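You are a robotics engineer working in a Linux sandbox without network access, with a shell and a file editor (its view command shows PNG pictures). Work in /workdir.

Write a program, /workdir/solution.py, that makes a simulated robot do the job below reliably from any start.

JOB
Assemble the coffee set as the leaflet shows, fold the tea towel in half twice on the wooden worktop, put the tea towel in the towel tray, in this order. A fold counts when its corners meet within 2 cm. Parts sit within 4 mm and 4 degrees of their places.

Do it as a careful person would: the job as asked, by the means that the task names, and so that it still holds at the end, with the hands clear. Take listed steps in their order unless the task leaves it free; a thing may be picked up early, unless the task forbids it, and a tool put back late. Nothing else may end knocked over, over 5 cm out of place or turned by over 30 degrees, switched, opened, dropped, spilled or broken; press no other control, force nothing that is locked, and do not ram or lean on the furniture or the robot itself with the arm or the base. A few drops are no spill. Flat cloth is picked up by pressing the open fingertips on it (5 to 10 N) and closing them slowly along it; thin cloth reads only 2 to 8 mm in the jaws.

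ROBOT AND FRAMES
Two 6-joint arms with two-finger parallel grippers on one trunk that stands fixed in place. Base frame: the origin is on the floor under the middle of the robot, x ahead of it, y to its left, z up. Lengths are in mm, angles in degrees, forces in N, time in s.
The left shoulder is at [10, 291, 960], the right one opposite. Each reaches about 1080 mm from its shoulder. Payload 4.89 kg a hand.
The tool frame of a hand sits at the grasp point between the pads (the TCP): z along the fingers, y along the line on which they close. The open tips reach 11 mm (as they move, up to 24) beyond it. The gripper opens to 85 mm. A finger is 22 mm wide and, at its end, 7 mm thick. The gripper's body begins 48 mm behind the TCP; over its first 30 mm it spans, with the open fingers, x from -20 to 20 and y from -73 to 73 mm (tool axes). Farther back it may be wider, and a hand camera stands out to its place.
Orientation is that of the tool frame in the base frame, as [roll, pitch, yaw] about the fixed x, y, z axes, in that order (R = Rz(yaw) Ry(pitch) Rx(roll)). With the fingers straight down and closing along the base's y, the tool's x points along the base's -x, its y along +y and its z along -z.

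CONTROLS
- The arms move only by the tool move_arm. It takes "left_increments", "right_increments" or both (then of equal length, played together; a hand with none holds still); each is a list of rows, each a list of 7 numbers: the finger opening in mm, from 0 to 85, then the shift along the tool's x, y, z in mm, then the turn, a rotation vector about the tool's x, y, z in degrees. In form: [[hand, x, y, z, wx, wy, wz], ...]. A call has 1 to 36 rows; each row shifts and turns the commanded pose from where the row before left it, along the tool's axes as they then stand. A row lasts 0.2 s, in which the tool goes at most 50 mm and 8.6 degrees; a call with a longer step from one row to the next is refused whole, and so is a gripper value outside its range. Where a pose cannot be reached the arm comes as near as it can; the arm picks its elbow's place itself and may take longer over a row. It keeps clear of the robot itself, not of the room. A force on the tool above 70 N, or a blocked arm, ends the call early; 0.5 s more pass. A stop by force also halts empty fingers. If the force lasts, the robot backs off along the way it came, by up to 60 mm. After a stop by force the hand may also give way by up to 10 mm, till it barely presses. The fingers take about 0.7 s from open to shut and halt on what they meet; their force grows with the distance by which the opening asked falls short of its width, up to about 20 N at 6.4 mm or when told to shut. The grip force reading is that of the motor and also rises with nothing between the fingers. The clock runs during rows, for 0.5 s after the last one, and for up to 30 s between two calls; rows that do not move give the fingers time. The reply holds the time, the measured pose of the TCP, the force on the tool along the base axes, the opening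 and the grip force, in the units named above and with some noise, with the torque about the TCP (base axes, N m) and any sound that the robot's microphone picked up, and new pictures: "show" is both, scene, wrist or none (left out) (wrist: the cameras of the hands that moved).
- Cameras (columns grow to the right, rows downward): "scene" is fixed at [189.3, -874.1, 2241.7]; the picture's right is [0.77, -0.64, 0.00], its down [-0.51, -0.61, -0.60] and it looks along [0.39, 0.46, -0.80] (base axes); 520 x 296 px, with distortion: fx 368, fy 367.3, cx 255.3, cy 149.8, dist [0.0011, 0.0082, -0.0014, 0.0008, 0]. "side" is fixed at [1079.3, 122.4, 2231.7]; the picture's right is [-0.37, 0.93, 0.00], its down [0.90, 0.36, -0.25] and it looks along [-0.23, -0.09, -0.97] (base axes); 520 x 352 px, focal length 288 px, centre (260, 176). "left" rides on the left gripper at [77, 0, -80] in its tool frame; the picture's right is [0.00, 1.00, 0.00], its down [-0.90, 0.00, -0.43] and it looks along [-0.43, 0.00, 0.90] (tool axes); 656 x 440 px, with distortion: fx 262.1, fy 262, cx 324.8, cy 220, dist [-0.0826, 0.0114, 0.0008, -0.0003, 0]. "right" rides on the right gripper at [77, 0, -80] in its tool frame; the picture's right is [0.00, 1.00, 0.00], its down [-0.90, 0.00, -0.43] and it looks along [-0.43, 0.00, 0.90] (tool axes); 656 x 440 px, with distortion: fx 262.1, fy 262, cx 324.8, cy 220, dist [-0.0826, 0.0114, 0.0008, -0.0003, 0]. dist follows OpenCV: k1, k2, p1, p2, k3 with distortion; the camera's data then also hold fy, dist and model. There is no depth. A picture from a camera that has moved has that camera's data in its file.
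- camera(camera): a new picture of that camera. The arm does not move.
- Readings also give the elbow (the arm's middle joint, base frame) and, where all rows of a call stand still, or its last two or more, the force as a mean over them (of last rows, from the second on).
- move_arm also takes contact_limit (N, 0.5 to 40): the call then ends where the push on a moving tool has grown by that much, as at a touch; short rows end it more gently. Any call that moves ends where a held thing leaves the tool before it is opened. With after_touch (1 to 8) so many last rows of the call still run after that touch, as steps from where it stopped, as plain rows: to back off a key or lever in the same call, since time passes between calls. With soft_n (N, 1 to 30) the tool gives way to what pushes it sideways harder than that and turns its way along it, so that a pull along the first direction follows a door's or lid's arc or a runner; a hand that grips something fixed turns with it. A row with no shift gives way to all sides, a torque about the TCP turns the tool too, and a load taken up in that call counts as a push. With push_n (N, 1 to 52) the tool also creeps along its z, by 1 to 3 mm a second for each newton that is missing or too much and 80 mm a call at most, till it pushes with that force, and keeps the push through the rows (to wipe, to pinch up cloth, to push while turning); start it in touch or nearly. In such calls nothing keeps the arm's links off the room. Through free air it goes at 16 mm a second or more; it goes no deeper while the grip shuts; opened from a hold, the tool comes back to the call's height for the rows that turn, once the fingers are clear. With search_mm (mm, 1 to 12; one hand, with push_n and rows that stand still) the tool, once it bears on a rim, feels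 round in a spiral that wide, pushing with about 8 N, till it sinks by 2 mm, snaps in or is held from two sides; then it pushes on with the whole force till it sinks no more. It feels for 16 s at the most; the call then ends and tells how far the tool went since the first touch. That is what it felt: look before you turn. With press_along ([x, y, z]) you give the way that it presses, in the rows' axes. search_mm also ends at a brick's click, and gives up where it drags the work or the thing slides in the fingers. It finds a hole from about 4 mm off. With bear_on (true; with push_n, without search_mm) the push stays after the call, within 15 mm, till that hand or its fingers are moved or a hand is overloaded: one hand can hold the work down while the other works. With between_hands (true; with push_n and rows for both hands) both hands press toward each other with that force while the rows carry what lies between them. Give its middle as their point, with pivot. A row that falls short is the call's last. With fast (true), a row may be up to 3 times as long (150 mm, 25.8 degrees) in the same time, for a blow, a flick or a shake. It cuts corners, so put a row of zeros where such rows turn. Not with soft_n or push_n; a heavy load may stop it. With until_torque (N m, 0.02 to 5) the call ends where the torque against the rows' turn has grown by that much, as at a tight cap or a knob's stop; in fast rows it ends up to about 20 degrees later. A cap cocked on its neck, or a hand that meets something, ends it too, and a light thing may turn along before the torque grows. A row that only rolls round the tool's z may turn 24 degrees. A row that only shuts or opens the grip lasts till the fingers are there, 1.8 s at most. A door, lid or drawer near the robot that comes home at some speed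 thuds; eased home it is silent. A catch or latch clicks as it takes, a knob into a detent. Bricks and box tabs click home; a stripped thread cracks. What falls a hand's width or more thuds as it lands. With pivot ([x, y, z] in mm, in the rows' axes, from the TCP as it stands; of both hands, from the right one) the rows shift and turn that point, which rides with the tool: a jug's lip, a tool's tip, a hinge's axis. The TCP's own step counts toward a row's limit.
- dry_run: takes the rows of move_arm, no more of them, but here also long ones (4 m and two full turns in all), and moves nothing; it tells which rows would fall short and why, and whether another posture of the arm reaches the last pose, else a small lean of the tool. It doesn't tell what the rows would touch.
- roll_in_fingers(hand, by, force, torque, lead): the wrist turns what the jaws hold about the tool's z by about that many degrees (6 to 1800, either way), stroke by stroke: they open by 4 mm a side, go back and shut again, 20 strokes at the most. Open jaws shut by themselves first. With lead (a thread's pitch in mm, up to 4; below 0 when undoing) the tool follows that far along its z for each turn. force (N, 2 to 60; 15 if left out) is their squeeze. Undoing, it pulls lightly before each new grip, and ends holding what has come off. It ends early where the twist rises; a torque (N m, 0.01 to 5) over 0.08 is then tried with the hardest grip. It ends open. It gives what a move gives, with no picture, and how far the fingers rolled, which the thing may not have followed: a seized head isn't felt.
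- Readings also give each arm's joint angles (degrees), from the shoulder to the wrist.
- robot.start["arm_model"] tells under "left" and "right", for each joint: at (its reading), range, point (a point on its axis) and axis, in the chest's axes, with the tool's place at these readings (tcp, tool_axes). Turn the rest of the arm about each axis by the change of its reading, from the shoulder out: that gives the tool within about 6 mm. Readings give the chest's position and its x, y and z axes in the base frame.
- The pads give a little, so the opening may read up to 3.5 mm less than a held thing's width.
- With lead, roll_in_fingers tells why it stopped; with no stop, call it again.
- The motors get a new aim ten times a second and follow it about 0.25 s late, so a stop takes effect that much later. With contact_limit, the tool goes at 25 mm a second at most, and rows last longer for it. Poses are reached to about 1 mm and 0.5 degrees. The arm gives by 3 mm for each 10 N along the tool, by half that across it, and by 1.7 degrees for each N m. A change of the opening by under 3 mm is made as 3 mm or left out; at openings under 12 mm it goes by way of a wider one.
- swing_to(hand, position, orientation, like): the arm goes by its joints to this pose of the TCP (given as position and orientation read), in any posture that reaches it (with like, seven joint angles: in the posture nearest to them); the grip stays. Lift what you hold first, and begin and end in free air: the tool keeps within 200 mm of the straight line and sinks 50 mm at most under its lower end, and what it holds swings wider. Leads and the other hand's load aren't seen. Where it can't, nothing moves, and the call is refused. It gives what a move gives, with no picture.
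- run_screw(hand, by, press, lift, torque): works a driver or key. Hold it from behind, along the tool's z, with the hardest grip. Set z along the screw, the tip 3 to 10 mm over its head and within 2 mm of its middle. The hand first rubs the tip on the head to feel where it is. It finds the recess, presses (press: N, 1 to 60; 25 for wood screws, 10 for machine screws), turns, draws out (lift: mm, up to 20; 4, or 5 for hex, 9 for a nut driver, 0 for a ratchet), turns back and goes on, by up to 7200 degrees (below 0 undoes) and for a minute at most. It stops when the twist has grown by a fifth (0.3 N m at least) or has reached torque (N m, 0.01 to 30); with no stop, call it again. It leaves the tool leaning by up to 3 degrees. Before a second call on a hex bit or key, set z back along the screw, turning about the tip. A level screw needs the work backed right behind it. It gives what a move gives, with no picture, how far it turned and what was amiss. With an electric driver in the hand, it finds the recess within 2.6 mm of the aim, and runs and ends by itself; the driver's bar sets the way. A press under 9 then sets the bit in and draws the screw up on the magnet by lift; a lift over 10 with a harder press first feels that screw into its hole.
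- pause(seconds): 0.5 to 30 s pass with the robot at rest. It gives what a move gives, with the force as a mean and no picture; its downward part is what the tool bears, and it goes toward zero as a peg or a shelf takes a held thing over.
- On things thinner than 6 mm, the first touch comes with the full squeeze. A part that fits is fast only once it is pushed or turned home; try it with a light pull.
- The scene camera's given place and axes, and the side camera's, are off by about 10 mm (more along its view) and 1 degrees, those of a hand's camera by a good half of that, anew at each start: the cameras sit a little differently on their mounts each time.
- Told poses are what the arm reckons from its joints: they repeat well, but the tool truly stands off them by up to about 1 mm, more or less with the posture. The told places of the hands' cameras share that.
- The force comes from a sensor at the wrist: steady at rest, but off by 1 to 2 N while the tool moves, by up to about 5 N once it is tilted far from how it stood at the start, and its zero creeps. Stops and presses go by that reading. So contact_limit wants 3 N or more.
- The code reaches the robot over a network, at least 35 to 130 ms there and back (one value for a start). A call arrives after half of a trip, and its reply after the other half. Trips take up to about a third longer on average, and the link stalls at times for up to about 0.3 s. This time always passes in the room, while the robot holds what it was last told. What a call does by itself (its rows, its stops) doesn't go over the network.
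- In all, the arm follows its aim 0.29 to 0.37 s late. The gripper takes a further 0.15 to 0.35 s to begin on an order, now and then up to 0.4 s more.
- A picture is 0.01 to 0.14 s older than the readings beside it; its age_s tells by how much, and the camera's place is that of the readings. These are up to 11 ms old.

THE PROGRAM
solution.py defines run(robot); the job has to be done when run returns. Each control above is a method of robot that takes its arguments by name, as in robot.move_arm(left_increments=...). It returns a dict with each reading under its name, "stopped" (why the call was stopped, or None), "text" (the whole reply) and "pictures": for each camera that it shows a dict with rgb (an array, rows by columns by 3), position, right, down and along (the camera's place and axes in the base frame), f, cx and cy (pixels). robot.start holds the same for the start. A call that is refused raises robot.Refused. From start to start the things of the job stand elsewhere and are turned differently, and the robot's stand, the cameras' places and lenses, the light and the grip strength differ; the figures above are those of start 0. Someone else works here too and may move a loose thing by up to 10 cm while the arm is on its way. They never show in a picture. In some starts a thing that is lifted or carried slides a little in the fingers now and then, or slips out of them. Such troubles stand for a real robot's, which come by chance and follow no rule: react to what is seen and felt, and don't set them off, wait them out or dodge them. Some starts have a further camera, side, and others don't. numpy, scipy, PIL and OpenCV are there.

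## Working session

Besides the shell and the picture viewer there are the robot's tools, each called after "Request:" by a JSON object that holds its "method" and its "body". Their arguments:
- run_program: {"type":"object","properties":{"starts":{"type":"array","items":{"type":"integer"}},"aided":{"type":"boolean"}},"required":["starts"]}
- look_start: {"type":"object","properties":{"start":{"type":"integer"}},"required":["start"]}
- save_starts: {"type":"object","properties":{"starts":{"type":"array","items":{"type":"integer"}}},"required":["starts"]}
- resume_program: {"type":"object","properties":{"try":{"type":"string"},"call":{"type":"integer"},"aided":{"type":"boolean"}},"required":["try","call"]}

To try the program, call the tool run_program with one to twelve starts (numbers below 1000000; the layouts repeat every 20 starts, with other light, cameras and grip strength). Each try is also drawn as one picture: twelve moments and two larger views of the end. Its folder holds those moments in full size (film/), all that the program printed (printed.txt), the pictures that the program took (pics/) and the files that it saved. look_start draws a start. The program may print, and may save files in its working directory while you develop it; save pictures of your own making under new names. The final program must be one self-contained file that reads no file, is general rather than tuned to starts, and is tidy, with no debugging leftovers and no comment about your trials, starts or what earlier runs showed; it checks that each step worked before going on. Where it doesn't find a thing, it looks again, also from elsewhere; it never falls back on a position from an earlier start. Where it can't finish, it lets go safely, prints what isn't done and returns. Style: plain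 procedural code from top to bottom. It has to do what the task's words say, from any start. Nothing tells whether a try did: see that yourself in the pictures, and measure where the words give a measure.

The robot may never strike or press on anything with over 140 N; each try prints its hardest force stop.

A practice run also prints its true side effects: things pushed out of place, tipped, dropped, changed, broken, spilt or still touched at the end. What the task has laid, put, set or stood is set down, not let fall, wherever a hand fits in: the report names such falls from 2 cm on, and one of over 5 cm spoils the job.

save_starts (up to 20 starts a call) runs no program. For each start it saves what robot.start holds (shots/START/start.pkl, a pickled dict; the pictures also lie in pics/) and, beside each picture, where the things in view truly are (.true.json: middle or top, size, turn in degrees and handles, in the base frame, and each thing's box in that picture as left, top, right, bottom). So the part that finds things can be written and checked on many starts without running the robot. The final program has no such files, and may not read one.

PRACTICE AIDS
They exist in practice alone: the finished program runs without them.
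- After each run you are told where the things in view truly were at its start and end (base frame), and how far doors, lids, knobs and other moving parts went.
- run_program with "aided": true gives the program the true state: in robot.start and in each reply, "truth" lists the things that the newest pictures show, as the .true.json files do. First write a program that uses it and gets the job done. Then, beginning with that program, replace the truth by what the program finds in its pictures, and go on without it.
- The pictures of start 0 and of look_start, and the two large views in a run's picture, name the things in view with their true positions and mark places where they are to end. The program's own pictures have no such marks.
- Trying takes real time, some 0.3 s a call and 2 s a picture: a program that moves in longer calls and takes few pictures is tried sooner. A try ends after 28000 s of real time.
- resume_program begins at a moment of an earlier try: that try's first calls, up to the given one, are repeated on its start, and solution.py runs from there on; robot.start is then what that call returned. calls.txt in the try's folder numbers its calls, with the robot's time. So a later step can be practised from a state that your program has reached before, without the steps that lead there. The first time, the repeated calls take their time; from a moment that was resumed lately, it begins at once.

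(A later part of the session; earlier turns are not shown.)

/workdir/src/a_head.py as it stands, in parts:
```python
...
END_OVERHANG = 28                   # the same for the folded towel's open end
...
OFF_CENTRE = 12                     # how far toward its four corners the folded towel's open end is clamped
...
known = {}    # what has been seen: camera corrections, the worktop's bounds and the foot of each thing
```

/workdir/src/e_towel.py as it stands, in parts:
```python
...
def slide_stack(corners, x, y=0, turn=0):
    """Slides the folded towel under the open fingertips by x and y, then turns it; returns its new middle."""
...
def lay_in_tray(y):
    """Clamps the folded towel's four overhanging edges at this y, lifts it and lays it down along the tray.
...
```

View /workdir/tmp/b.png

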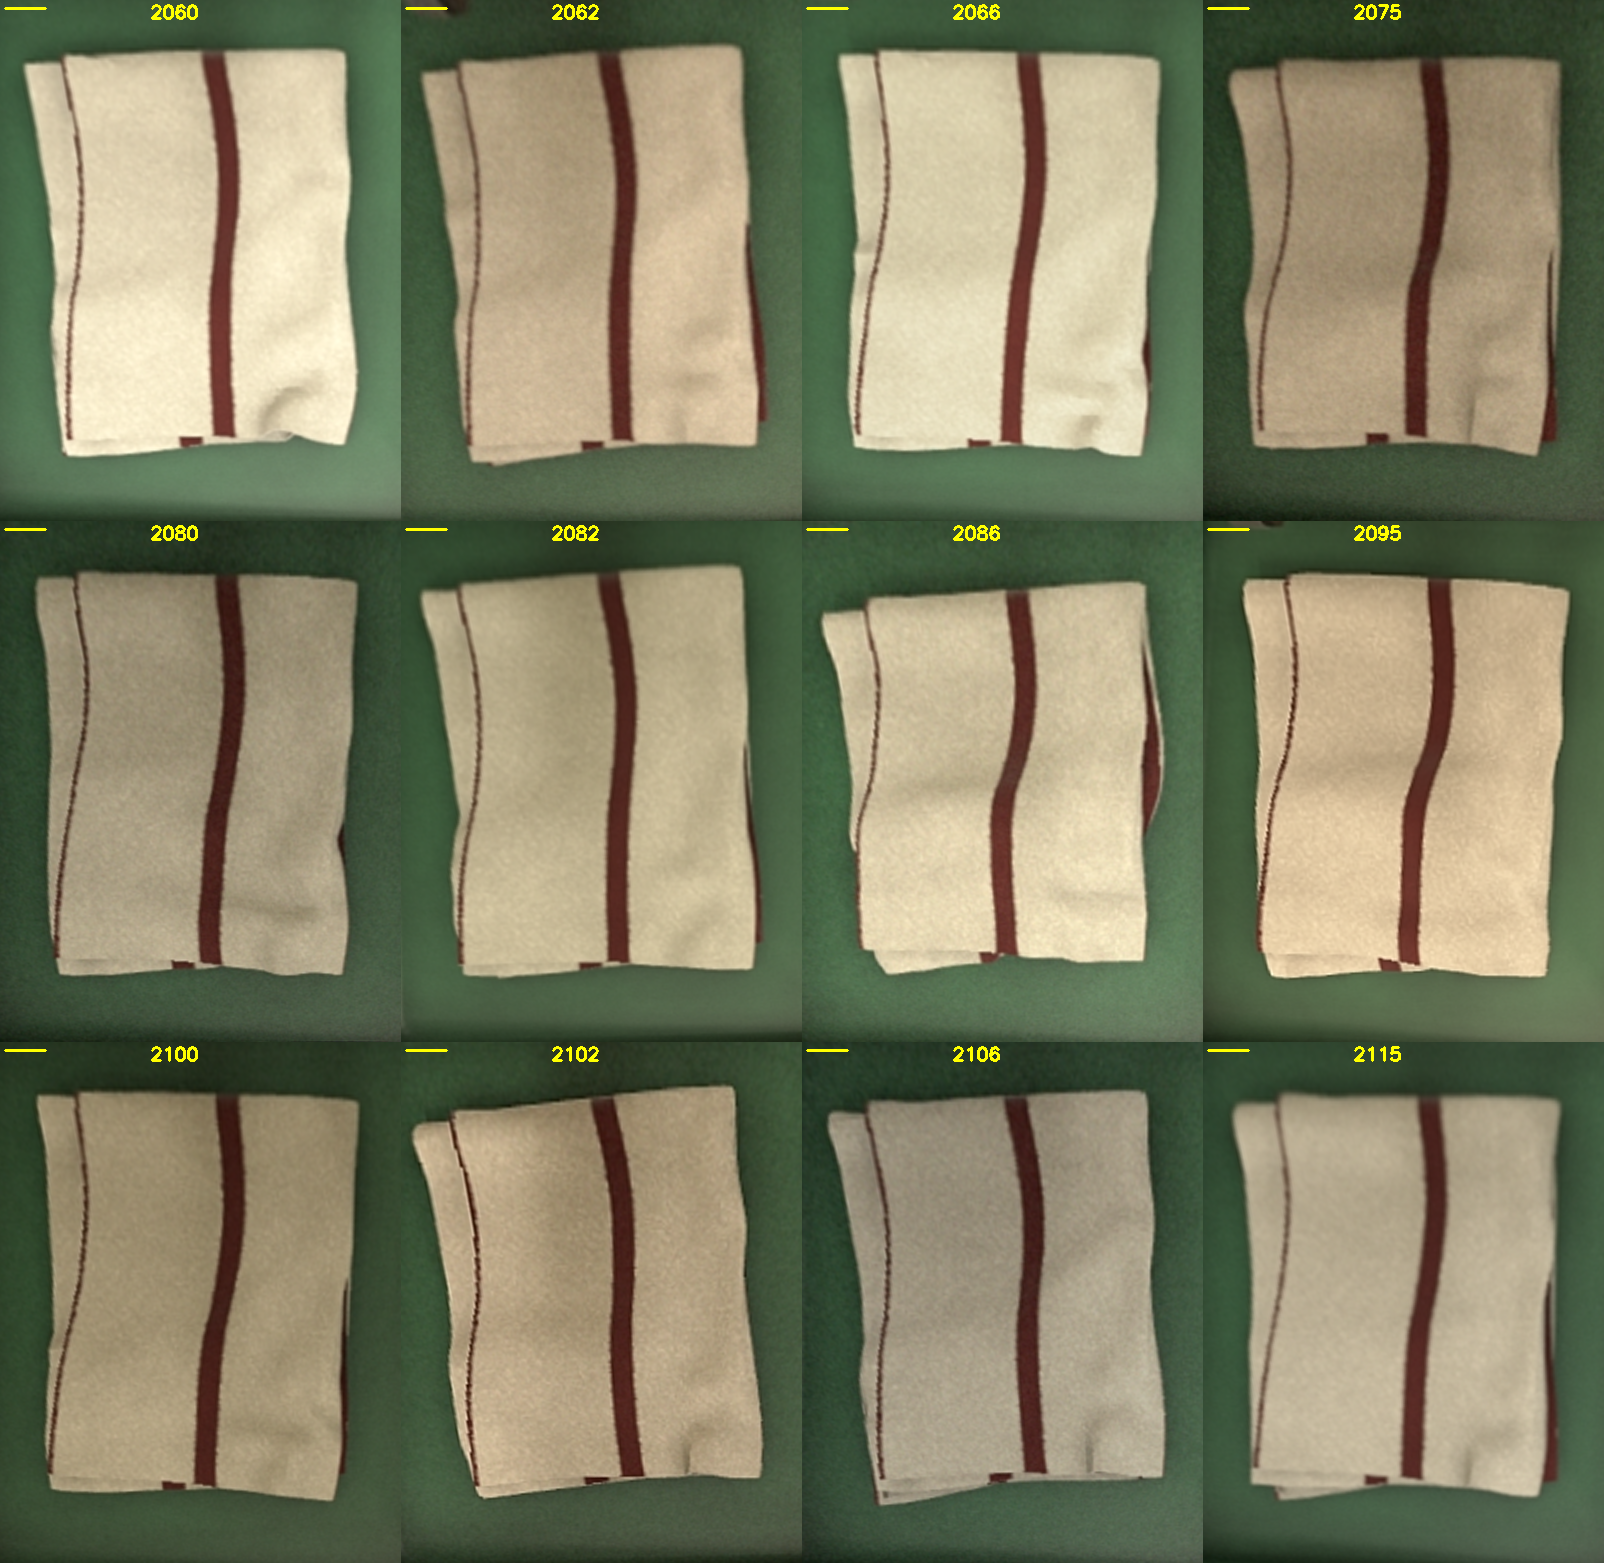

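```bash
cd /workdir && cat src/a_head.py && cat src/e_towel.py
```

```text
"""Assembles the coffee set, folds the tea towel in half twice and lays it in the towel tray.

A pose is [x, y, z, lean_x, lean_y, spin]: the point between the shut fingertips (mm, base frame), how far the
fingers lean from straight down toward +x and +y, and their turn about the vertical (degrees).
"""
import itertools

import cv2
import numpy as np
from scipy import ndimage
from scipy.optimize import least_squares
from scipy.spatial.transform import Rotation

TABLE = 910.0                       # height of the worktop
HANDS = ('left', 'right')
SIDE = {'left': 1, 'right': -1}
DOWN = np.diag([-1.0, 1.0, -1.0])   # tool axes with the fingers straight down
TIP = 24.0                          # the shut fingertips lie this far beyond the TCP
CAMERA = np.array([77.0, 0.0, -80.0 - TIP])
REACH = 805.0                       # the most that stretch() may be

# The parts in the leaflet's order. width and opening: of the grip; hold: height of the fingertips over the
# part's foot; seat: height of its foot over the worktop once in place; sure: score at which it counts as seen.
PARTS = {
    'tasting glass': dict(radius=29, height=70, width=57, opening=80, hold=38, seat=8.3, ring='big ring', sure=0.42),
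    'filter saucer': dict(radius=40, height=18, width=79.5, opening=85, hold=4, seat=72, ring='big ring', sure=0.58),
    'filter chamber': dict(radius=26, height=52, width=51.5, opening=74, hold=26, seat=79.7, ring='big ring', sure=0.55),
    'filter press': dict(radius=22, height=41, width=12, opening=36, hold=31, seat=82.3, ring='big ring', sure=0.62),
    'filter lid': dict(radius=28, height=27, width=16, opening=38, hold=16, seat=125.4, ring='big ring', sure=0.68),
    'milk pot': dict(radius=19, height=44, width=37, opening=58, hold=14, seat=8, ring='small ring', sure=0.62),
}
RINGS = ('big ring', 'small ring')
RING_SPACING = 79.0

TOWEL = (301.0, 403.0)              # the open towel, front to back and side to side
STACK = (147.0, 198.0)              # the same once it is folded twice
TRAY = (250.0, 300.0)               # the tray's rim, side to side and front to back
THINNEST = 0.7                      # the jaws read more than this with cloth in them
OVERHANG = 30                       # how far the near hem is drawn over the front edge
END_OVERHANG = 28                   # the same for the folded towel's open end
TAKEN_UP = 46                       # the cloth that the pinch and the crease take up in the first fold
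OFF_CENTRE = 12                     # how far toward its four corners the folded towel's open end is clamped
ASIDE = 3                           # how far the first fold sets the top layer to the right

# How far each hand reaches over in the second fold, as the top layer draws back a little when it is let go.
SIDE_OVER = {'left': 4, 'right': 9}

# The second fold's arc: the share of the way gone and the height of the hands there.
ARC = ((0, 0.03, 0.25, 0.45, 0.55, 0.65, 0.8, 0.92, 1), (0, 14, 107, 184, 193, 166, 95, 31, 0))

# The ways of the fingertips that hold the folded towel, as distance ahead, height and forward lean: up from the
# worktop's front edge, and down about the tray's middle.
WAY_UP = ((-2, 3, 88), (-3, 25, 75), (10, 80, 50), (45, 150, 30), (90, 235, 30))
WAY_DOWN = ((130, 235, 30), (56, 125, 30), (-17, 50, 30), (-45, 20, 30), (-75, 20, 30))

# A picture is read in four tones: brightness, blue against red, green against both, and the blue tone less what
# overexposure adds to it.
LIGHT, BLUE, GREEN, PALE = 0, 1, 2, 3
FAINT = (0.05, 0.025, 0.012)        # slope per mm of each tone below which an edge counts for little

# The level circles that each thing shows: tone, +1 where the tone falls outward, radius, height over its foot.
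CIRCLES = {
    'tasting glass': [(BLUE, 1, 29.5, 70), (BLUE, -1, 25.5, 70), (BLUE, 1, 24.5, 10), (GREEN, 1, 29.5, 68)],
    'filter saucer': [(BLUE, 1, 40.5, 18), (LIGHT, 1, 26, 9), (LIGHT, -1, 29, 9)],
    'filter chamber': [(BLUE, 1, 26.5, 52), (LIGHT, -1, 23, 52)],
    'filter press': [(BLUE, 1, 22.5, 5), (BLUE, 1, 6, 41)],
    'filter lid': [(BLUE, 1, 28, 8), (LIGHT, -1, 8.5, 22)],
    'milk pot': [(BLUE, 1, 19.5, 44), (LIGHT, -1, 15, 42)],
    'big ring': [(GREEN, 1, 36.5, 11), (GREEN, -1, 27, 10)],
    'small ring': [(GREEN, 1, 26, 10), (GREEN, -1, 17, 10)],
}
PRESS_KNOB = [(LIGHT, 1, 6, 41)]    # all that shows of the press inside the chamber

# Viewpoints over the worktop: the camera's x, y and z, then the hand's tilt and spin.
SURVEY = {
    'left': [(640, 480, 1270, 0, 0), (760, 560, 1230, 0, -75), (620, 300, 1220, 12, 0), (760, 300, 1230, 0, 75),
             (680, 330, 1270, 0, -30)],
    'right': [(640, -400, 1270, 0, 0), (740, -490, 1230, 0, 75), (620, -280, 1220, 12, 0), (740, -170, 1230, 0, -75),
              (640, -100, 1270, 0, 0)],
}
PARKED = {'left': (450, 450, 1150, 0, 0, 0), 'right': (450, -450, 1150, 0, 0, 0)}

now = {}      # the robot, its newest readings and the openings last asked for
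known = {}    # what has been seen: camera corrections, the worktop's bounds and the foot of each thing


# ---------------------------------------------------------------- finding the tea towel and the tray

def outline(views, low, high, z):
    """The corners of the largest pale or red-striped patch in an area: near right, far right, far left, near left."""
    P = plane(low, high, 1, z)
    light, blue, green = (np.nan_to_num(mosaic(views, P, tone, 0)) for tone in (LIGHT, PALE, GREEN))
    pale = (blue > 0.19) & (green < 0.06) & ((light > -0.15) | (P[..., 0] > known['edge'] + 4))
    mask = ndimage.binary_closing(np.pad(pale | (green < -0.09), 9, 'edge'), np.ones((9, 1)))
    points = P[largest(ndimage.binary_opening(mask, np.ones((5, 5)))[9:-9, 9:-9])]
    corners = []
    for way in ((-1, -1, 0), (1, -1, 0), (1, 1, 0), (-1, 1, 0)):
        tip = points[(points @ way).argmax()]
        dx, dy, _ = ((tip - points) * way).T
        depths = [((across < 19.5) & (np.abs(along - 17.5) < 10)).sum() / 20 for across, along in ((dx, dy), (dy, dx))]
        corners.append(tip + way * (vec(*depths, 0) - 19.5))
    return np.array(corners)


def largest(mask):
    patches = ndimage.label(mask)[0]
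    return patches == np.bincount(patches[mask], minlength=1).argmax()


def sides(corners):
    """The lengths of an outline's right, far, left and near side."""
    return norm(np.roll(corners, -1, 0) - corners)


def depths(corners):
    """How far the far corners lie from the hem that overhangs the front edge."""
    return corners[1:3, 0] - known['edge'] + OVERHANG


def see_towel(middle, z):
    """Holds both cameras over the towel, which shows its full length, and returns the corners of its outline."""
    x, y = np.clip(middle[0] - TOWEL[0] / 2, known['edge'], 680), middle[1]
    for back, aside, height in ((0, 160, 310), (40, 200, 350), (-20, 135, 290)):
        goals = {hand: reachable(hand, viewpoint(x - back, y + aside * SIDE[hand], TABLE + height, 0, 0)) for hand in HANDS}
        move({hand: [shifted(pose(hand), z=max(TABLE + 100 - pose(hand)[2], 0)), goals[hand]] for hand in HANDS},
             grip=85, rest=2, show='wrist')
        corners = outline([view(hand) for hand in HANDS], (known['edge'] - 45, y - 330), (known['leaflet'] - 10, y + 330), TABLE + z)
        if np.abs(sides(corners)[1::2] - TOWEL[1]).max() < 22:
            return corners
        y = np.clip(corners[:, 1].mean(), y - 60, y + 60)
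    raise RuntimeError('the tea towel was not found lying flat')


def look_down(point, height):
    """The left camera's view of a point on the worktop from about this height."""
    move({'left': reachable('left', viewpoint(point[0] - height / 4, point[1], TABLE + height, 0, 0))}, grip=85, rest=2, show='wrist')
    return view('left')


def see_stack(middle, size):
    """Returns the corners of the twice folded towel about this middle, seen from two sides to tell it from glare."""
    for aside, height in ((55, 290), (95, 340), (70, 270)):
        views = [look_down(middle + (0, y, 0), height) for y in (aside, -aside)]
        corners = outline(views, middle - 190, middle + 190, TABLE + 8)
        if np.abs(sides(corners) - np.tile(size, 2)).max() < 33:
            return corners
        middle = corners.mean(0)
    raise RuntimeError('the tea towel was not found folded twice')


def find_tray(views):
    """Looks for the green tray and notes the middle of its rim and its turn."""
    P = plane((known['edge'] - 60, 0), (known['edge'] + 600, 900), 2, TABLE + 30)
    green = ndimage.binary_fill_holes(np.nan_to_num(mosaic(views, P, GREEN, 0.25)) > 0.16)
    middle, size, turn = cv2.minAreaRect(np.float32(P[largest(ndimage.binary_opening(green, np.ones((9, 9))))][:, :2]))
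    found = norm(np.sort(size) - TRAY) < 30
    if found:
        known['tray'], known['tray turn'] = vec(*middle, TABLE), (turn + 45) % 90 - 45
    return found


def see_tray():
    for x, y, height in ((0, 0, 360), (-40, -70, 390), (-40, 70, 390)):
        if find_tray([look_down(known['tray'] + (x, y, 0), height)]):
            return
    raise RuntimeError('the towel tray was not found')


# ---------------------------------------------------------------- handling the tea towel

def press(hands, opening, force):
    for _ in range(4):
        stay(hands, [opening] * 4, push_n=force)
        if all(now[hand + '_force'][2] > force - 3 for hand in hands):
            break


def pinch(hands, opening, anchor=(0, 0, 0)):
    """Presses the open fingertips on the cloth and closes them along it; the finger toward anchor stays put."""
    press(hands, opening, 8)
    grips = np.r_[np.linspace(opening, 0, 7)[1:], 0, 0, 0, 0]
    paths = {}
    for hand in hands:
        p = pose(hand)
        paths[hand] = np.array([shifted(p, *vec(*anchor) * (opening - grip) / 2 + axes(p)[:, 0] * 0.15 * (-1) ** k)
                                for k, grip in enumerate(grips)])
    play(paths, grips, push_n=8)
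    return has_cloth(hands)


def has_cloth(hands):
    return all(width(hand) > THINNEST for hand in hands)


def carry(paths, inward=0):
    """Carries the cloth along the paths; where a hand loses it on the first half, takes it back, so much further in."""
    if play(paths) and has_cloth(paths):
        return True
    row = norm(paths['left'][:, :3] - pose('left')[:3]).argmin()
    late = row > len(paths['left']) / 2
    move({hand: path[row:] if late else shifted(path[row::-1], inward, 0, 0.7 * inward) for hand, path in paths.items()}, step=20)
    return late


def raise_hands(hands, height):
    move({hand: shifted(pose(hand), z=height) for hand in hands}, step=20)


def leaning(hand, point, spin, toward):
    """The pose of the fingertips at a point, leaning toward that side (+1 is left) as far as reach and room need."""
    for lean in range(0, 36, 2):
        p = vec(*point, 0, toward * lean, spin) + vec(0, 0, 11 * np.sin(np.radians(lean)), 0, 0, 0)
        if stretch(hand, shifted(p, z=30)) < REACH - 5 and clearance(p[None], hull(36), obstacles())[0] > 12:
            break
    return p


def slide_to_edge(near, z):
    """Slides the towel, z high, by its near corners till that hem hangs over the front edge, clear of the board."""
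    right = min(max(-110, known['big ring'][1] + 130, known['small ring'][1] + 80), near[0, 1])
    near = {'right': near[0], 'left': near[1]}
    spots = {hand: vec(max(x, known['edge']) + 30, y - 30 * SIDE[hand], TABLE + 2 + z, 0, 0, 90 * SIDE[hand])
             for hand, (x, y, _) in near.items()}
    move({hand: [reachable(hand, shifted(spots[hand], z=170)), spots[hand]] for hand in HANDS}, grip=0, step=30)
    press(HANDS, 0, 6)
    move({hand: shifted(pose(hand), known['edge'] - OVERHANG - near[hand][0], right - near['right'][1]) for hand in HANDS},
         step=12, push_n=6)
    raise_hands(HANDS, 70)
    return see_towel(vec(0, right + TOWEL[1] / 2), z)


def fold_forward(corners):
    """Brings the far hem to the near one with both hands."""
    far = {'right': corners[1], 'left': corners[2]}
    along = (corners[2] - corners[1]) / norm(corners[2] - corners[1])
    across = np.cross((0, 0, 1), along) * (TOWEL[0] - TAKEN_UP)
    grips = {hand: leaning(hand, (*far[hand][:2] - (2.5, 16 * SIDE[hand]), TABLE + 1), 90 * SIDE[hand], -SIDE[hand])
             for hand in HANDS}
    move({hand: [shifted(grips[hand], -40, 0, 50), shifted(grips[hand], z=3)] for hand in HANDS}, grip=36, step=25)
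    s = np.linspace(0.04, 0.98, 22)[:, None]
    arc = np.c_[(across - ASIDE * along) * (1 - np.cos(np.pi * s)) / 2 + (7 + 105 * np.sin(np.pi * s)) * (0, 0, 1), s * (35, 0, 0)]
    upright = np.maximum(2 * s - 1, 0) * (0, 0, 0, 1, 1, 0)
    over = pinch(HANDS, 36) and carry({hand: grips[hand] * (1 - upright) + arc for hand in HANDS})
    stay(HANDS, [20 if over else 36])
    move({hand: [shifted(pose(hand), -25 * over, 0, 15), shifted(pose(hand), -60, 0, 100)] for hand in HANDS}, step=12)
    return see_towel(vec(0, corners[:, 1].mean()), 7 if over else 2)


def take_hems(hand, hem, layers):
    """Closes a hand's level fingers on the overhanging hems, anew until all layers are pressed flat."""
    move({hand: shifted(hem, *-45 * axes(hem)[:, 2])}, grip=40 + 5 * layers)
    move({hand: hem}, step=10, contact_limit=6)
    for _ in range(4):
        stay([hand], [18 + 2 * layers, 0])
        if width(hand) < layers + 2:
            break
    return width(hand) > 0.7 * layers


def take_crease(crease):
    for _ in range(2):
        move({'left': [shifted(crease, z=26), shifted(crease, z=4)]}, grip=24, step=15)
        if pinch(['left'], 24, anchor=(-1, 0, 0)):
            return True
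        crease = shifted(crease, -4)
    return False


def fold_sideways(corners, skew):
    """Brings the left end to the right one: the right hand takes both hems where they overhang, the left the crease."""
    left, middle = corners[3, 1], corners[:, 1].mean()
    hem = vec(known['edge'] - 2, left - 14, TABLE + 3, 88, 0, 90)
    while stretch('right', hem) > REACH and hem[4] < 30:
        hem[3:] = np.r_[88 * heading(hem[4] * 0.8 + 2)[:2], 90 + hem[4] * 0.8 + 2]
    crease = vec(corners[2, 0] - 2, corners[2, 1] - 13, TABLE + 1, 0, 0, -90)
    move({'left': [shifted(pose('left'), y=60), shifted(crease, z=106)],
          'right': [vec(known['edge'] - 70, left - 300, TABLE + 150, 30, 0, -20), shifted(hem, -70, -150, 90)]}, grip=46)
    over = take_hems('right', hem, 2) and take_crease(crease)
    if over:
        start = {'right': pose('right'), 'left': np.r_[pose('left')[:2], crease[2:]]}
        goal = {hand: (p[0] + skew, 2 * middle - p[1] - SIDE_OVER[hand]) for hand, p in start.items()}
        end = {'right': vec(*goal['right'], TABLE + 22, 78, 0, -90),
               'left': leaning('left', (*goal['left'], TABLE + 14), 90, -1)}
        s = np.linspace(0.02, 1, 34)[:, None]
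        way = (1 - np.cos(np.pi * s)) / 4 + s / 2
        lift = np.interp(way, *ARC) * vec(0, 0, 1, 0, 0, 0)
        share = np.c_[way, way, way, s, s, s]
        over = carry({hand: start[hand] + (end[hand] - start[hand]) * share + lift for hand in HANDS}, inward=60)
    stay(['left'], [26])
    raise_hands(['left'], 110)
    stay(['right'], [18])
    move({'right': shifted(pose('right'), -50)}, step=8)
    move({'right': [vec(known['edge'] - 125, -250, TABLE + 120, 30, 0, 0), vec(*PARKED['right'])]})
    return over


def slide_stack(corners, x, y=0, turn=0):
    """Slides the folded towel under the open fingertips by x and y, then turns it; returns its new middle."""
    middle = corners.mean(0)
    p = posed((*middle[:2], TABLE + 8), 0, -turn / 2)
    move({'left': [shifted(p, z=70), p]}, grip=70, step=25)
    press(['left'], 70, 5)
    p = shifted(pose('left'), x, y)
    move({'left': [p, p + vec(0, 0, 0, 0, 0, turn)]}, step=6, push_n=5)
    raise_hands(['left'], 80)
    return middle + (x, y, 0)


def fold_towel():
    """Folds the towel in half twice at the front edge; returns the corners of the folded towel."""
    near = see_towel(known['towel'], 2)[[0, 3]]
    for _ in range(3):
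        corners = slide_to_edge(near, 2)
        if depths(corners).max() < TOWEL[0] + 7:
            break
        near = corners[1:3] - (TOWEL[0], 0, 0)
    else:
        raise RuntimeError('the tea towel could not be slid to the edge')
    skew = corners[1, 0] - corners[2, 0] + 7
    for _ in range(3):
        corners = fold_forward(corners)
        if depths(corners).min() < TOWEL[0] - 40:
            break
    require(np.abs(depths(corners) - TOWEL[0] / 2).max() < 20, 'the first fold did not come out')
    for attempt in range(3):
        if attempt:
            corners = slide_to_edge(see_towel(corners.mean(0), 7)[1:3] - (TOWEL[0] / 2 + 5, 0, 0), 7)
        if fold_sideways(corners, skew):
            return see_stack(vec(known['edge'] + 60, corners[0, 1] + TOWEL[1] / 4, TABLE), STACK)
    raise RuntimeError('the second fold was not made')


def lay_in_tray(y):
    """Clamps the folded towel's four overhanging edges at this y, lifts it and lays it down along the tray.

    Returns None once it is laid down, or else about where it was lost.
    """
    turn = known['tray turn']
    up = [vec(known['edge'] + x, y, TABLE + z, lean, 0, -90) for x, z, lean in WAY_UP]
    down = [np.r_[known['tray'] + x * heading(turn) + OFF_CENTRE * heading(turn + 90) + (0, 0, z), lean * heading(turn)[:2], turn - 90]
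            for x, z, lean in WAY_DOWN]
    move({'left': [vec(known['edge'] - 70, y + 200, TABLE + 150, 30, 0, -20), shifted(up[0], -70, 60, 90)]})
    if not take_hems('left', up[0], 4):
        stay(['left'], [30])
        move({'left': [shifted(up[0], -50), shifted(up[0], -70, 60, 90), shifted(up[-1], -100)]}, step=15)
        return vec(known['edge'] + 70, y, TABLE)
    if move({'left': up[1:] + down[:2]}, step=14):
        move({'left': down[2:]}, step=5, contact_limit=5)
        lost = None
    else:
        lost = vec(max(pose('left')[0], known['edge'] + 70), pose('left')[1], TABLE)
        release('left')
    stay(['left'], [18])
    p = pose('left')
    move({'left': [shifted(p, *-26 * axes(p)[:, 2]), shifted(p, -30, 0, 130)]}, step=8)
    return lost


def is_in_tray():
    """Whether the folded towel lies within the rim, with the tray's green showing to its right and left."""
    corners, turn = see_stack(known['tray'], STACK[::-1]), known['tray turn']
    within = np.abs((corners - known['tray']) @ np.c_[heading(turn + 90), heading(turn)]) < vec(*TRAY) / 2 + 10
    beside = np.linspace(corners[::3], corners[1:3], 12) + vec((0, -18, 0), (0, 18, 0))
    return within.all() and (mosaic([view('left')], beside, GREEN) > 0.1).mean() > 0.4


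def put_towel_away(corners):
    """Turns the folded towel's open end toward the robot, draws it over the front edge and takes it to the tray."""
    middle = slide_stack(corners, known['edge'] + 135 - corners[:, 0].mean(), 30, turn=-90)
    for _ in range(3):
        see_tray()
        corners = see_stack(middle, STACK[::-1])
        near = corners[::3].mean(0)
        slide_stack(corners, known['edge'] - END_OVERHANG - near[0])
        middle = lay_in_tray(near[1] + OFF_CENTRE)
        if middle is None:
            break
    require(middle is None and is_in_tray(), 'the tea towel could not be laid in the tray')
```

```bash
cd /workdir && cat mk.sh && cat src/z_run.py && cat tmp/var.py && cat tmp/gap.py
```

```text
#!/bin/sh
cd /workdir; cat src/[a-z]_*.py > main.py; cat main.py "$@" > solution.py; python3 -c "import ast;ast.parse(open('solution.py').read())"; wc -l main.py
# ---------------------------------------------------------------- the job

def run(robot):
    now.clear()
    now.update(robot.start, robot=robot, left_asked=85, right_asked=85)
    known.clear()
    known.update(left=np.zeros(6), right=np.zeros(6))
    left_to_do = ['assemble the coffee set', 'fold the tea towel', 'put the tea towel in the tray']
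    try:
        first_look()
        assemble()
        left_to_do.pop(0)
        travel(vec(known['edge'], -300, TABLE + 200, 0, 0, 0), hull(85), obstacles())
        corners = fold_towel()
        left_to_do.pop(0)
        put_towel_away(corners)
    except (RuntimeError, robot.Refused) as failure:
        print(f'Not done: {", ".join(left_to_do)} ({failure}).')
        for hand in HANDS:
            release(hand)
        move({hand: shifted(pose(hand), z=max(TABLE + 180 - pose(hand)[2], 0)) for hand in HANDS}, step=15)
    move({hand: vec(*PARKED[hand]) for hand in HANDS})

def assemble(): pass
V = start_no()//20 % 3
SIDE_OVER = [{'left': -14, 'right': 11}, {'left': -14, 'right': 11}, {'left': -14, 'right': 11}][V]
if V == 0: ARC = ((0, 0.03, 0.25, 0.45, 0.55, 0.65, 0.8, 0.92, 1), (0, 14, 109, 189, 199, 171, 98, 33, 0))
if V == 1: ARC = ((0, 0.03, 0.25, 0.45, 0.55, 0.65, 0.8, 0.92, 1), (0, 14, 111, 195, 205, 176, 100, 34, 0))
if V == 2: ARC = ((0, 0.03, 0.25, 0.45, 0.55, 0.65, 0.8, 0.92, 1), (0, 14, 107, 184, 200, 185, 120, 45, 0))
import sys,re,numpy as np,itertools
for line in sys.stdin:
    if not line.strip(): continue
    no,rest=line.split(None,1); c=np.array(eval(rest))
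    d=c[1:,:2]-c[0,:2]
    m=max(np.linalg.norm(a[:2]-b[:2]) for a,b in itertools.combinations(c,2))
    print(no,' '.join('(%+3d,%+3d)'%tuple(x) for x in d),'c3-c2 %+d'%(c[3,1]-c[2,1]),'max %.1f'%m)
```

```bash
cd /workdir && python3 - <<'E'
import re
p='src/a_head.py'; s=open(p).read()
s=s.replace("""# How far each hand reaches over in the second fold, as the top layer draws back a little when it is let go.
SIDE_OVER = {'left': 4, 'right': 9}""","""# How far each hand reaches over in the second fold: the hems draw back when let go, the pinched crease unrolls.
SIDE_OVER = {'left': -14, 'right': 11}""")
s=s.replace("(0, 14, 107, 184, 193, 166, 95, 31, 0))","(0, 14, 111, 195, 205, 176, 100, 34, 0))")
s=s.replace("END_OVERHANG = 28                   # the same for the folded towel's open end","END_OVERHANG = 26                   # the same for the folded towel's four corners")
open(p,'w').write(s)
p='src/e_towel.py'; s=open(p).read()
s=s.replace("""        near = corners[::3].mean(0)
        slide_stack(corners, known['edge'] - END_OVERHANG - near[0])
        middle = lay_in_tray(near[1] + OFF_CENTRE)
""","""        slide_stack(corners, known['edge'] - END_OVERHANG - corners[3, 0])
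        middle = lay_in_tray(corners[::3, 1].mean() + OFF_CENTRE)
""")
open(p,'w').write(s)
E
cat src/dbg.py src/dbg2.py; cat src/b_move.py
```

```text
# ======== debugging wrapper (not part of the final program)
import builtins, os, pickle, re, time, traceback
np.set_printoptions(precision=1, suppress=True, linewidth=220)
TRUE = {}; SHOTS = []; TAG = ['']
def log(*a):
    with open('log.txt', 'a') as f: builtins.print('%6.1f' % now.get('t', 0), *a, file=f)
def start_no():
    m = re.search(r'start(\d+)', os.getcwd()); return int(m.group(1)) if m else -1
def absorb():
    for t in now.get('truth') or []: TRUE[t['name']] = t
def short(x):
    if isinstance(x, dict): return 'D'
    if isinstance(x, (list, tuple)): return '[' + ','.join(short(k) for k in x[:6]) + ']'
    if isinstance(x, np.ndarray): return (str(x) if x.shape != (4, 3) else ' '.join('(%d,%d)' % tuple(k[:2]) for k in x)) if x.size <= 12 else 'A'
    if isinstance(x, (float, np.floating)): return '%.2f' % x
    return str(x)
def traced(name, args=2, after=None):
    f = globals()[name]
    def g(*a, **k):
        TAG.append(name + ' ' + ' '.join(x for x in a if isinstance(x, str))); t = time.process_time()
        try: r = f(*a, **k)
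        finally: TAG.pop()
        log('#', name, *[short(x) for x in a[:args]], '->', short(r), 'cpu %.1f' % (time.process_time()-t), after(*a) if after else '')
        return r
    globals()[name] = g
_play = play
def play(paths, grips=None, **o):
    r = _play(paths, grips, **o); absorb()
    if (not r or 'contact_limit' in o) and not TAG[-1].startswith('touch'): log('  play', TAG[-1], r, now['stopped'], *[(h, str(pose(h)), 'to', str(paths[h][-1]), 'F', now[h+'_force'], 'w', width(h)) for h in paths])
    return r
_view = view
def view(hand):
    v = _view(hand)
    SHOTS.append(dict(tag=TAG[-1], hand=hand, pic=dict(now['pictures'][hand]), pose=pose(hand), truth=dict(TRUE), w=width(hand), t=now['t']))
    return v
def err(name):
    if name not in TRUE or name not in known: return ''
    t = TRUE[name]; return 'err %s z%s tilt %s' % (known[name][:2]-t['centre'][:2], t['foot_top_z'], t['tilt'])
def inhand(name, *a):
    if name not in TRUE: return ''
    p = pose('right'); t = TRUE[name]
    return 'in hand %s held %s tilt %s w %s' % ((vec(*t['centre'])-(0, 0, PARTS[name]['height']/2)-p[:3])@axes(p), a[3], t['tilt'], width('right'))
def off(views, name):
    s = 'seen %s ' % (known[name]-seat_of(name))
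    if name in TRUE:
        b = TRUE['serving board']; c = vec(*b['centre'])+heading(b['yaw'])*(45.5 if name == 'milk pot' else -33.5)
        s += 'true %s z%s tilt %s' % ((TRUE[name]['centre']-c)[:2], TRUE[name]['foot_top_z'], TRUE[name]['tilt'])
    return s
traced('calibrate', 0, lambda *a: (str(known['left']), str(known['right'])))
traced('find_front_edge', 0, lambda *a: TRUE.get('wooden worktop', {}).get('top'))
traced('find_leaflet', 0, lambda *a: TRUE.get('coffee set leaflet', {}).get('centre'))
traced('find_board', 0); traced('find_part', 2, lambda v, n: err(n)); traced('look_again', 1); traced('survey', 0)
traced('plan_grip'); traced('pick', 1, lambda n, l: (err(n), width('right'))); traced('set_down', 1, inhand)
traced('touch_down', 0); traced('board_in_place', 1); traced('is_seated', 2, off); traced('put', 1)
_run = run
def run(robot):
    try: _run(robot)
    except Exception: log('# crash', traceback.format_exc())
    log('# over')
    pickle.dump(dict(shots=SHOTS, known=known), open('shots.pkl', 'wb'))
def print(*a): log('# PRINT', *a)


def tow(*a):
    if 'tea towel' not in TRUE: return ''
    t = TRUE['tea towel']; c = np.array(t['own_corners']); E = TRUE['wooden worktop']['top'][0]-315 if 0 else known['edge']
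    d = {f'{a}{b}': np.linalg.norm((c[a]-c[b])[:2]) for a, b in [(0,1),(3,2),(0,3),(1,2),(0,2),(1,3)]}
    f = lambda a, b: '(%+d,%+d,%d)' % (*(c[a]-c[b])[:2], c[a][2]-910)
    if d['01'] > 200 and d['03'] > 300: return 'TRUE ' + ' '.join('(%d,%d,%d)' % tuple(k-(0, 0, 910)) for k in c)
    if d['03'] > 300: rel = 'c1%s c3(%d,%d,%d) c2-c3%s' % (f(1,0), c[3][0]-E, c[3][1], c[3][2]-910, f(2,3))
    else: rel = ' '.join('c%d%s' % (k, f(k,0)) for k in (1, 2, 3))
    return 'TRUE c0(%d,%d,%d) ' % (c[0][0]-E, c[0][1], c[0][2]-910) + rel + ' top %d MAX %.0f' % (t['top_z']-910, max(d.values()) if d['03'] < 300 else max(d['01'], d['32']))
def peek(tag, hand='left'):
    now.update({k: v for k, v in now['robot'].camera(camera='scene').items() if k == 'truth'}); absorb(); log('# peek', tag, tow())
for _n in ('see_towel', 'see_stack'): traced(_n, 0, tow)
traced('take_hems', 1, lambda h, *a: (width(h), tow() if h == 'left' else ''))
_stay = stay
def stay(hands, grips, **o):
    r = _stay(hands, grips, **o)
    if TAG[-1].startswith('take_hems') and width(hands[0]) > 4: log('# thick', hands, width(hands[0]))
    return r
traced('pinch', 2, lambda h, *a: [width(k) for k in h])
for _n in ('fold_sideways', 'carry'): traced(_n, 0)
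traced('is_in_tray', 0, lambda: (TRUE['towel tray']['centre'], TRUE['tea towel']['centre']) if TRUE else '')
traced('see_tray', 0, lambda: (str(known['tray']), '%.1f' % known['tray turn'], TRUE.get('towel tray', {}).get('centre'), TRUE.get('towel tray', {}).get('yaw')))
# ---------------------------------------------------------------- poses and moves

def vec(*values):
    return np.array(values, float)


def norm(a):
    return np.linalg.norm(a, axis=-1)


def heading(angle):
    return vec(np.cos(np.radians(angle)), np.sin(np.radians(angle)), 0)


def posed(point, tilt=0, spin=0):
    """The pose whose fingers lean by tilt away from the side that the camera is on."""
    return np.r_[point, tilt * heading(spin)[:2], spin]


def shifted(p, x=0, y=0, z=0):
    return p + vec(x, y, z, 0, 0, 0)


def axes(poses):
    """The tool axes (as columns) of one pose or of many."""
    lean = Rotation.from_rotvec(poses[..., [4, 3, 5]] * (1, -1, 0), degrees=True)
    spin = Rotation.from_rotvec(poses[..., 3:] * (0, 0, 1), degrees=True)
    return (lean * spin).as_matrix() @ DOWN


def pose(hand):
    R = Rotation.from_euler('xyz', now[hand + '_orientation'], degrees=True).as_matrix()
    level = max(norm(R[:2, 2]), 1e-9)
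    lean = R[:2, 2] / level * np.degrees(np.arctan2(level, -R[2, 2]))
    rest = DOWN @ axes(vec(0, 0, 0, *lean, 0)).T @ R @ DOWN
    return np.r_[now[hand + '_position'] + TIP * R[:, 2], lean, np.degrees(np.arctan2(rest[1, 0], rest[0, 0]))]


def width(hand):
    return now[hand + '_grip_width']


def stretch(hand, poses):
    """The distance that the upper arm and the forearm have to span for these poses."""
    z = axes(poses)[..., 2]
    wrist = poses[..., :3] - (242 + TIP) * z - (60, 420 * SIDE[hand], 960)
    turn = np.arctan2(wrist[..., 1], wrist[..., 0]) + SIDE[hand] * np.arcsin(134 / norm(wrist[..., :2]))
    out = np.stack([np.cos(turn), np.sin(turn), 0 * turn], -1)
    link = np.cross(z, np.cross((0, 0, 1), out))
    joint = wrist - 100 * link / norm(link)[..., None]
    return np.hypot((joint * out).sum(-1), joint[..., 2])


def reachable(hand, p):
    """The pose p, drawn back toward the robot as far as the hand's reach needs."""
    while stretch(hand, p) > REACH and p[0] > 400:
        p = shifted(p, -5)
    return p


def play(paths, grips=None, **options):
    """Plays one pose and opening a row for each hand; tells whether all rows ran and the hands got there."""
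    count = len(next(iter(paths.values())))
    openings = {h: np.broadcast_to(now[h + '_asked'] if grips is None else grips, count) for h in paths}
    for first in range(0, count, 36):
        rows = {}
        for hand, path in paths.items():
            chain = np.vstack([pose(hand), path[first:first + 36]])
            R = axes(chain)
            tcp = chain[:, :3] - TIP * R[:, :, 2]
            shifts = np.einsum('ni,nij->nj', np.diff(tcp, axis=0), R[:-1])
            turns = Rotation.from_matrix(R[:-1].transpose(0, 2, 1) @ R[1:]).as_rotvec(degrees=True)
            rows[hand + '_increments'] = np.c_[openings[hand][first:first + 36], shifts, turns].tolist()
            now[hand + '_asked'] = rows[hand + '_increments'][-1][0]
        last = first + 36 >= count
        now.update(now['robot'].move_arm(**rows, **(options if last else {**options, 'show': 'none'})))
        short = max(norm(pose(hand)[:3] - path[:first + 36][-1][:3]) for hand, path in paths.items())
        if now['stopped'] or short > (6 if last else 10) and 'push_n' not in options:
            return False
    return True


def move(ways, grip=None, step=40, rest=0, **options):
    """Moves the hands in step through their poses, at most step mm a row, then rests for so many rows."""
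    chains = {hand: np.vstack([pose(hand), way]) for hand, way in ways.items()}
    legs = [np.abs(np.diff(chain, axis=0)) for chain in chains.values()]
    rows = np.max([np.maximum(norm(d[:, :3]) / step, (norm(d[:, 3:5]) + d[:, 5]) / 7.5) for d in legs], axis=0)
    clock = np.r_[0, np.cumsum(rows + 1e-6)]
    ticks = np.r_[np.linspace(0, clock[-1], int(np.ceil(clock[-1])) + 1)[1:], [clock[-1]] * rest]
    paths = {hand: np.stack([np.interp(ticks, clock, c) for c in chain.T], 1) for hand, chain in chains.items()}
    return play(paths, grip, **options)


def stay(hands, grips, **options):
    return play({hand: np.tile(pose(hand), (len(grips), 1)) for hand in hands}, grips, **options)


def release(hand):
    """Lowers what a hand still holds till it touches, and lets it go."""
    if THINNEST < width(hand) and now[hand + '_asked'] < width(hand) - 0.5:
        move({hand: np.r_[pose(hand)[:2], TABLE + 4, pose(hand)[3:]]}, step=5, contact_limit=4)
        stay([hand], [min(width(hand) + 14, 85)])


def require(worked, failure):
    if not worked:
        raise RuntimeError(failure)


# ---------------------------------------------------------------- keeping clear of things

def finger_end(opening):
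    """Where the fingers end along the tool's z, from the shut fingertips."""
    return np.interp(opening, (20, 36, 58, 72, 85), (0, -1.5, -5, -8.5, -13))


def hull(opening):
    """Points on the gripper and its camera, in tool axes from the shut fingertips."""
    end, half = finger_end(opening), opening / 2
    boxes = [((-11, 11), (half, half + 8), (end - 20, end)), ((-13, 13), (half, half + 18), (end - 40, end - 20)),
             ((-18, 18), (half, min(73, half + 33)), (-72, end - 40)),
             ((-20, 20), (0, min(73, half + 38)), (-102, -72)), ((40, 102), (0, 35), (-144, -90))]
    points = [np.array(list(itertools.product(*[np.linspace(*span, 4) for span in box]))) for box in boxes]
    points += [[44 * heading(a) + (0, 0, z) for a in range(0, 181, 22)] for z in (-102, -134, -174)]
    points = np.vstack(points)
    return np.vstack([points, points * (1, -1, 1)])


def obstacles(but=None):
    """The board and the parts as upright cylinders: x, y, radius and the height of the top."""
    big, small = (known[ring] for ring in RINGS)
    things = [(*(big + (small - big) * k)[:2], 50, TABLE + 13) for k in (-0.1, 0.45, 0.95)]
    for name, part in PARTS.items():
        if name != but and name in known:
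            things.append((*known[name][:2], part['radius'], known[name][2] + part['height']))
    return things


def spread(poses, points):
    return poses[:, None, :3] + points @ axes(poses).transpose(0, 2, 1)


def clearance(poses, points, things):
    """For each pose, how near the points come to the things or to the leaflet, which leans back."""
    P = spread(poses, points)
    gap = 0.8 * (known['leaflet'] + 0.6 * (P[..., 2] - TABLE) - P[..., 0])
    for x, y, radius, top in things:
        gap = np.minimum(gap, np.hypot(np.maximum(norm(P[..., :2] - (x, y)) - radius, 0), np.maximum(P[..., 2] - top, 0)))
    return gap.min(1)


def lowest(poses, points, things, beside, above):
    """For each pose, the least height at which the points pass everything by these margins."""
    P = spread(poses, points)
    floor = np.maximum(TABLE + above, TABLE + (P[..., 0] + beside - known['leaflet']) / 0.6)
    for x, y, radius, top in things:
        floor = np.where(norm(P[..., :2] - (x, y)) < radius + beside, np.maximum(floor, top + above), floor)
    return poses[:, 2] + (floor - P[..., 2]).max(1)


def travel(goal, points, things, margin=22, **options):
    """Takes the right hand to the goal, or as low over it as is clear, by the shortest clear way within reach."""
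    start = pose('right')
    vias = [goal] + [end + np.r_[radius * heading(a), 0, 0, 0] for end in (start, goal) for radius in (90, 180)
                     for a in range(0, 360, 45)]
    best = None
    for via in vias:
        way = np.vstack([np.linspace(a, b, 2 + int(max(norm((b - a)[:2]) / 12, abs(b - a)[5] / 6)))
                         for a, b in ((start, via), (via, goal))])
        gone = np.r_[0, np.cumsum(norm(np.diff(way[:, :2], axis=0)) + np.abs(np.diff(way[:, 5])))]
        beside = np.minimum(margin, 3 + 0.2 * np.minimum(gone, gone[-1] - gone))
        floor = lowest(way, points, things, beside[:, None], margin)
        z = (floor - 2 * np.maximum(np.abs(gone - gone[:, None]) - 12, 0)).max(1)
        z = np.maximum(z, np.interp(gone, gone[[0, -1]], (start[2], goal[2])))
        way[:, 2] = np.minimum(np.maximum.accumulate(z), np.maximum.accumulate(z[::-1])[::-1])
        way = np.vstack([way, shifted(goal, z=max(floor[-1] - goal[2], 0))])
        beyond = max(stretch('right', way).max() - max(REACH + 5, stretch('right', start)), 0)
        cost = gone[-1] + 3 * way[:, 2].max() + 1000 * beyond
        if best is None or cost < best[0]:
            best = (cost, way)
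        if via is goal and beyond == 0:
            break
    return move({'right': best[1]}, **options)
```

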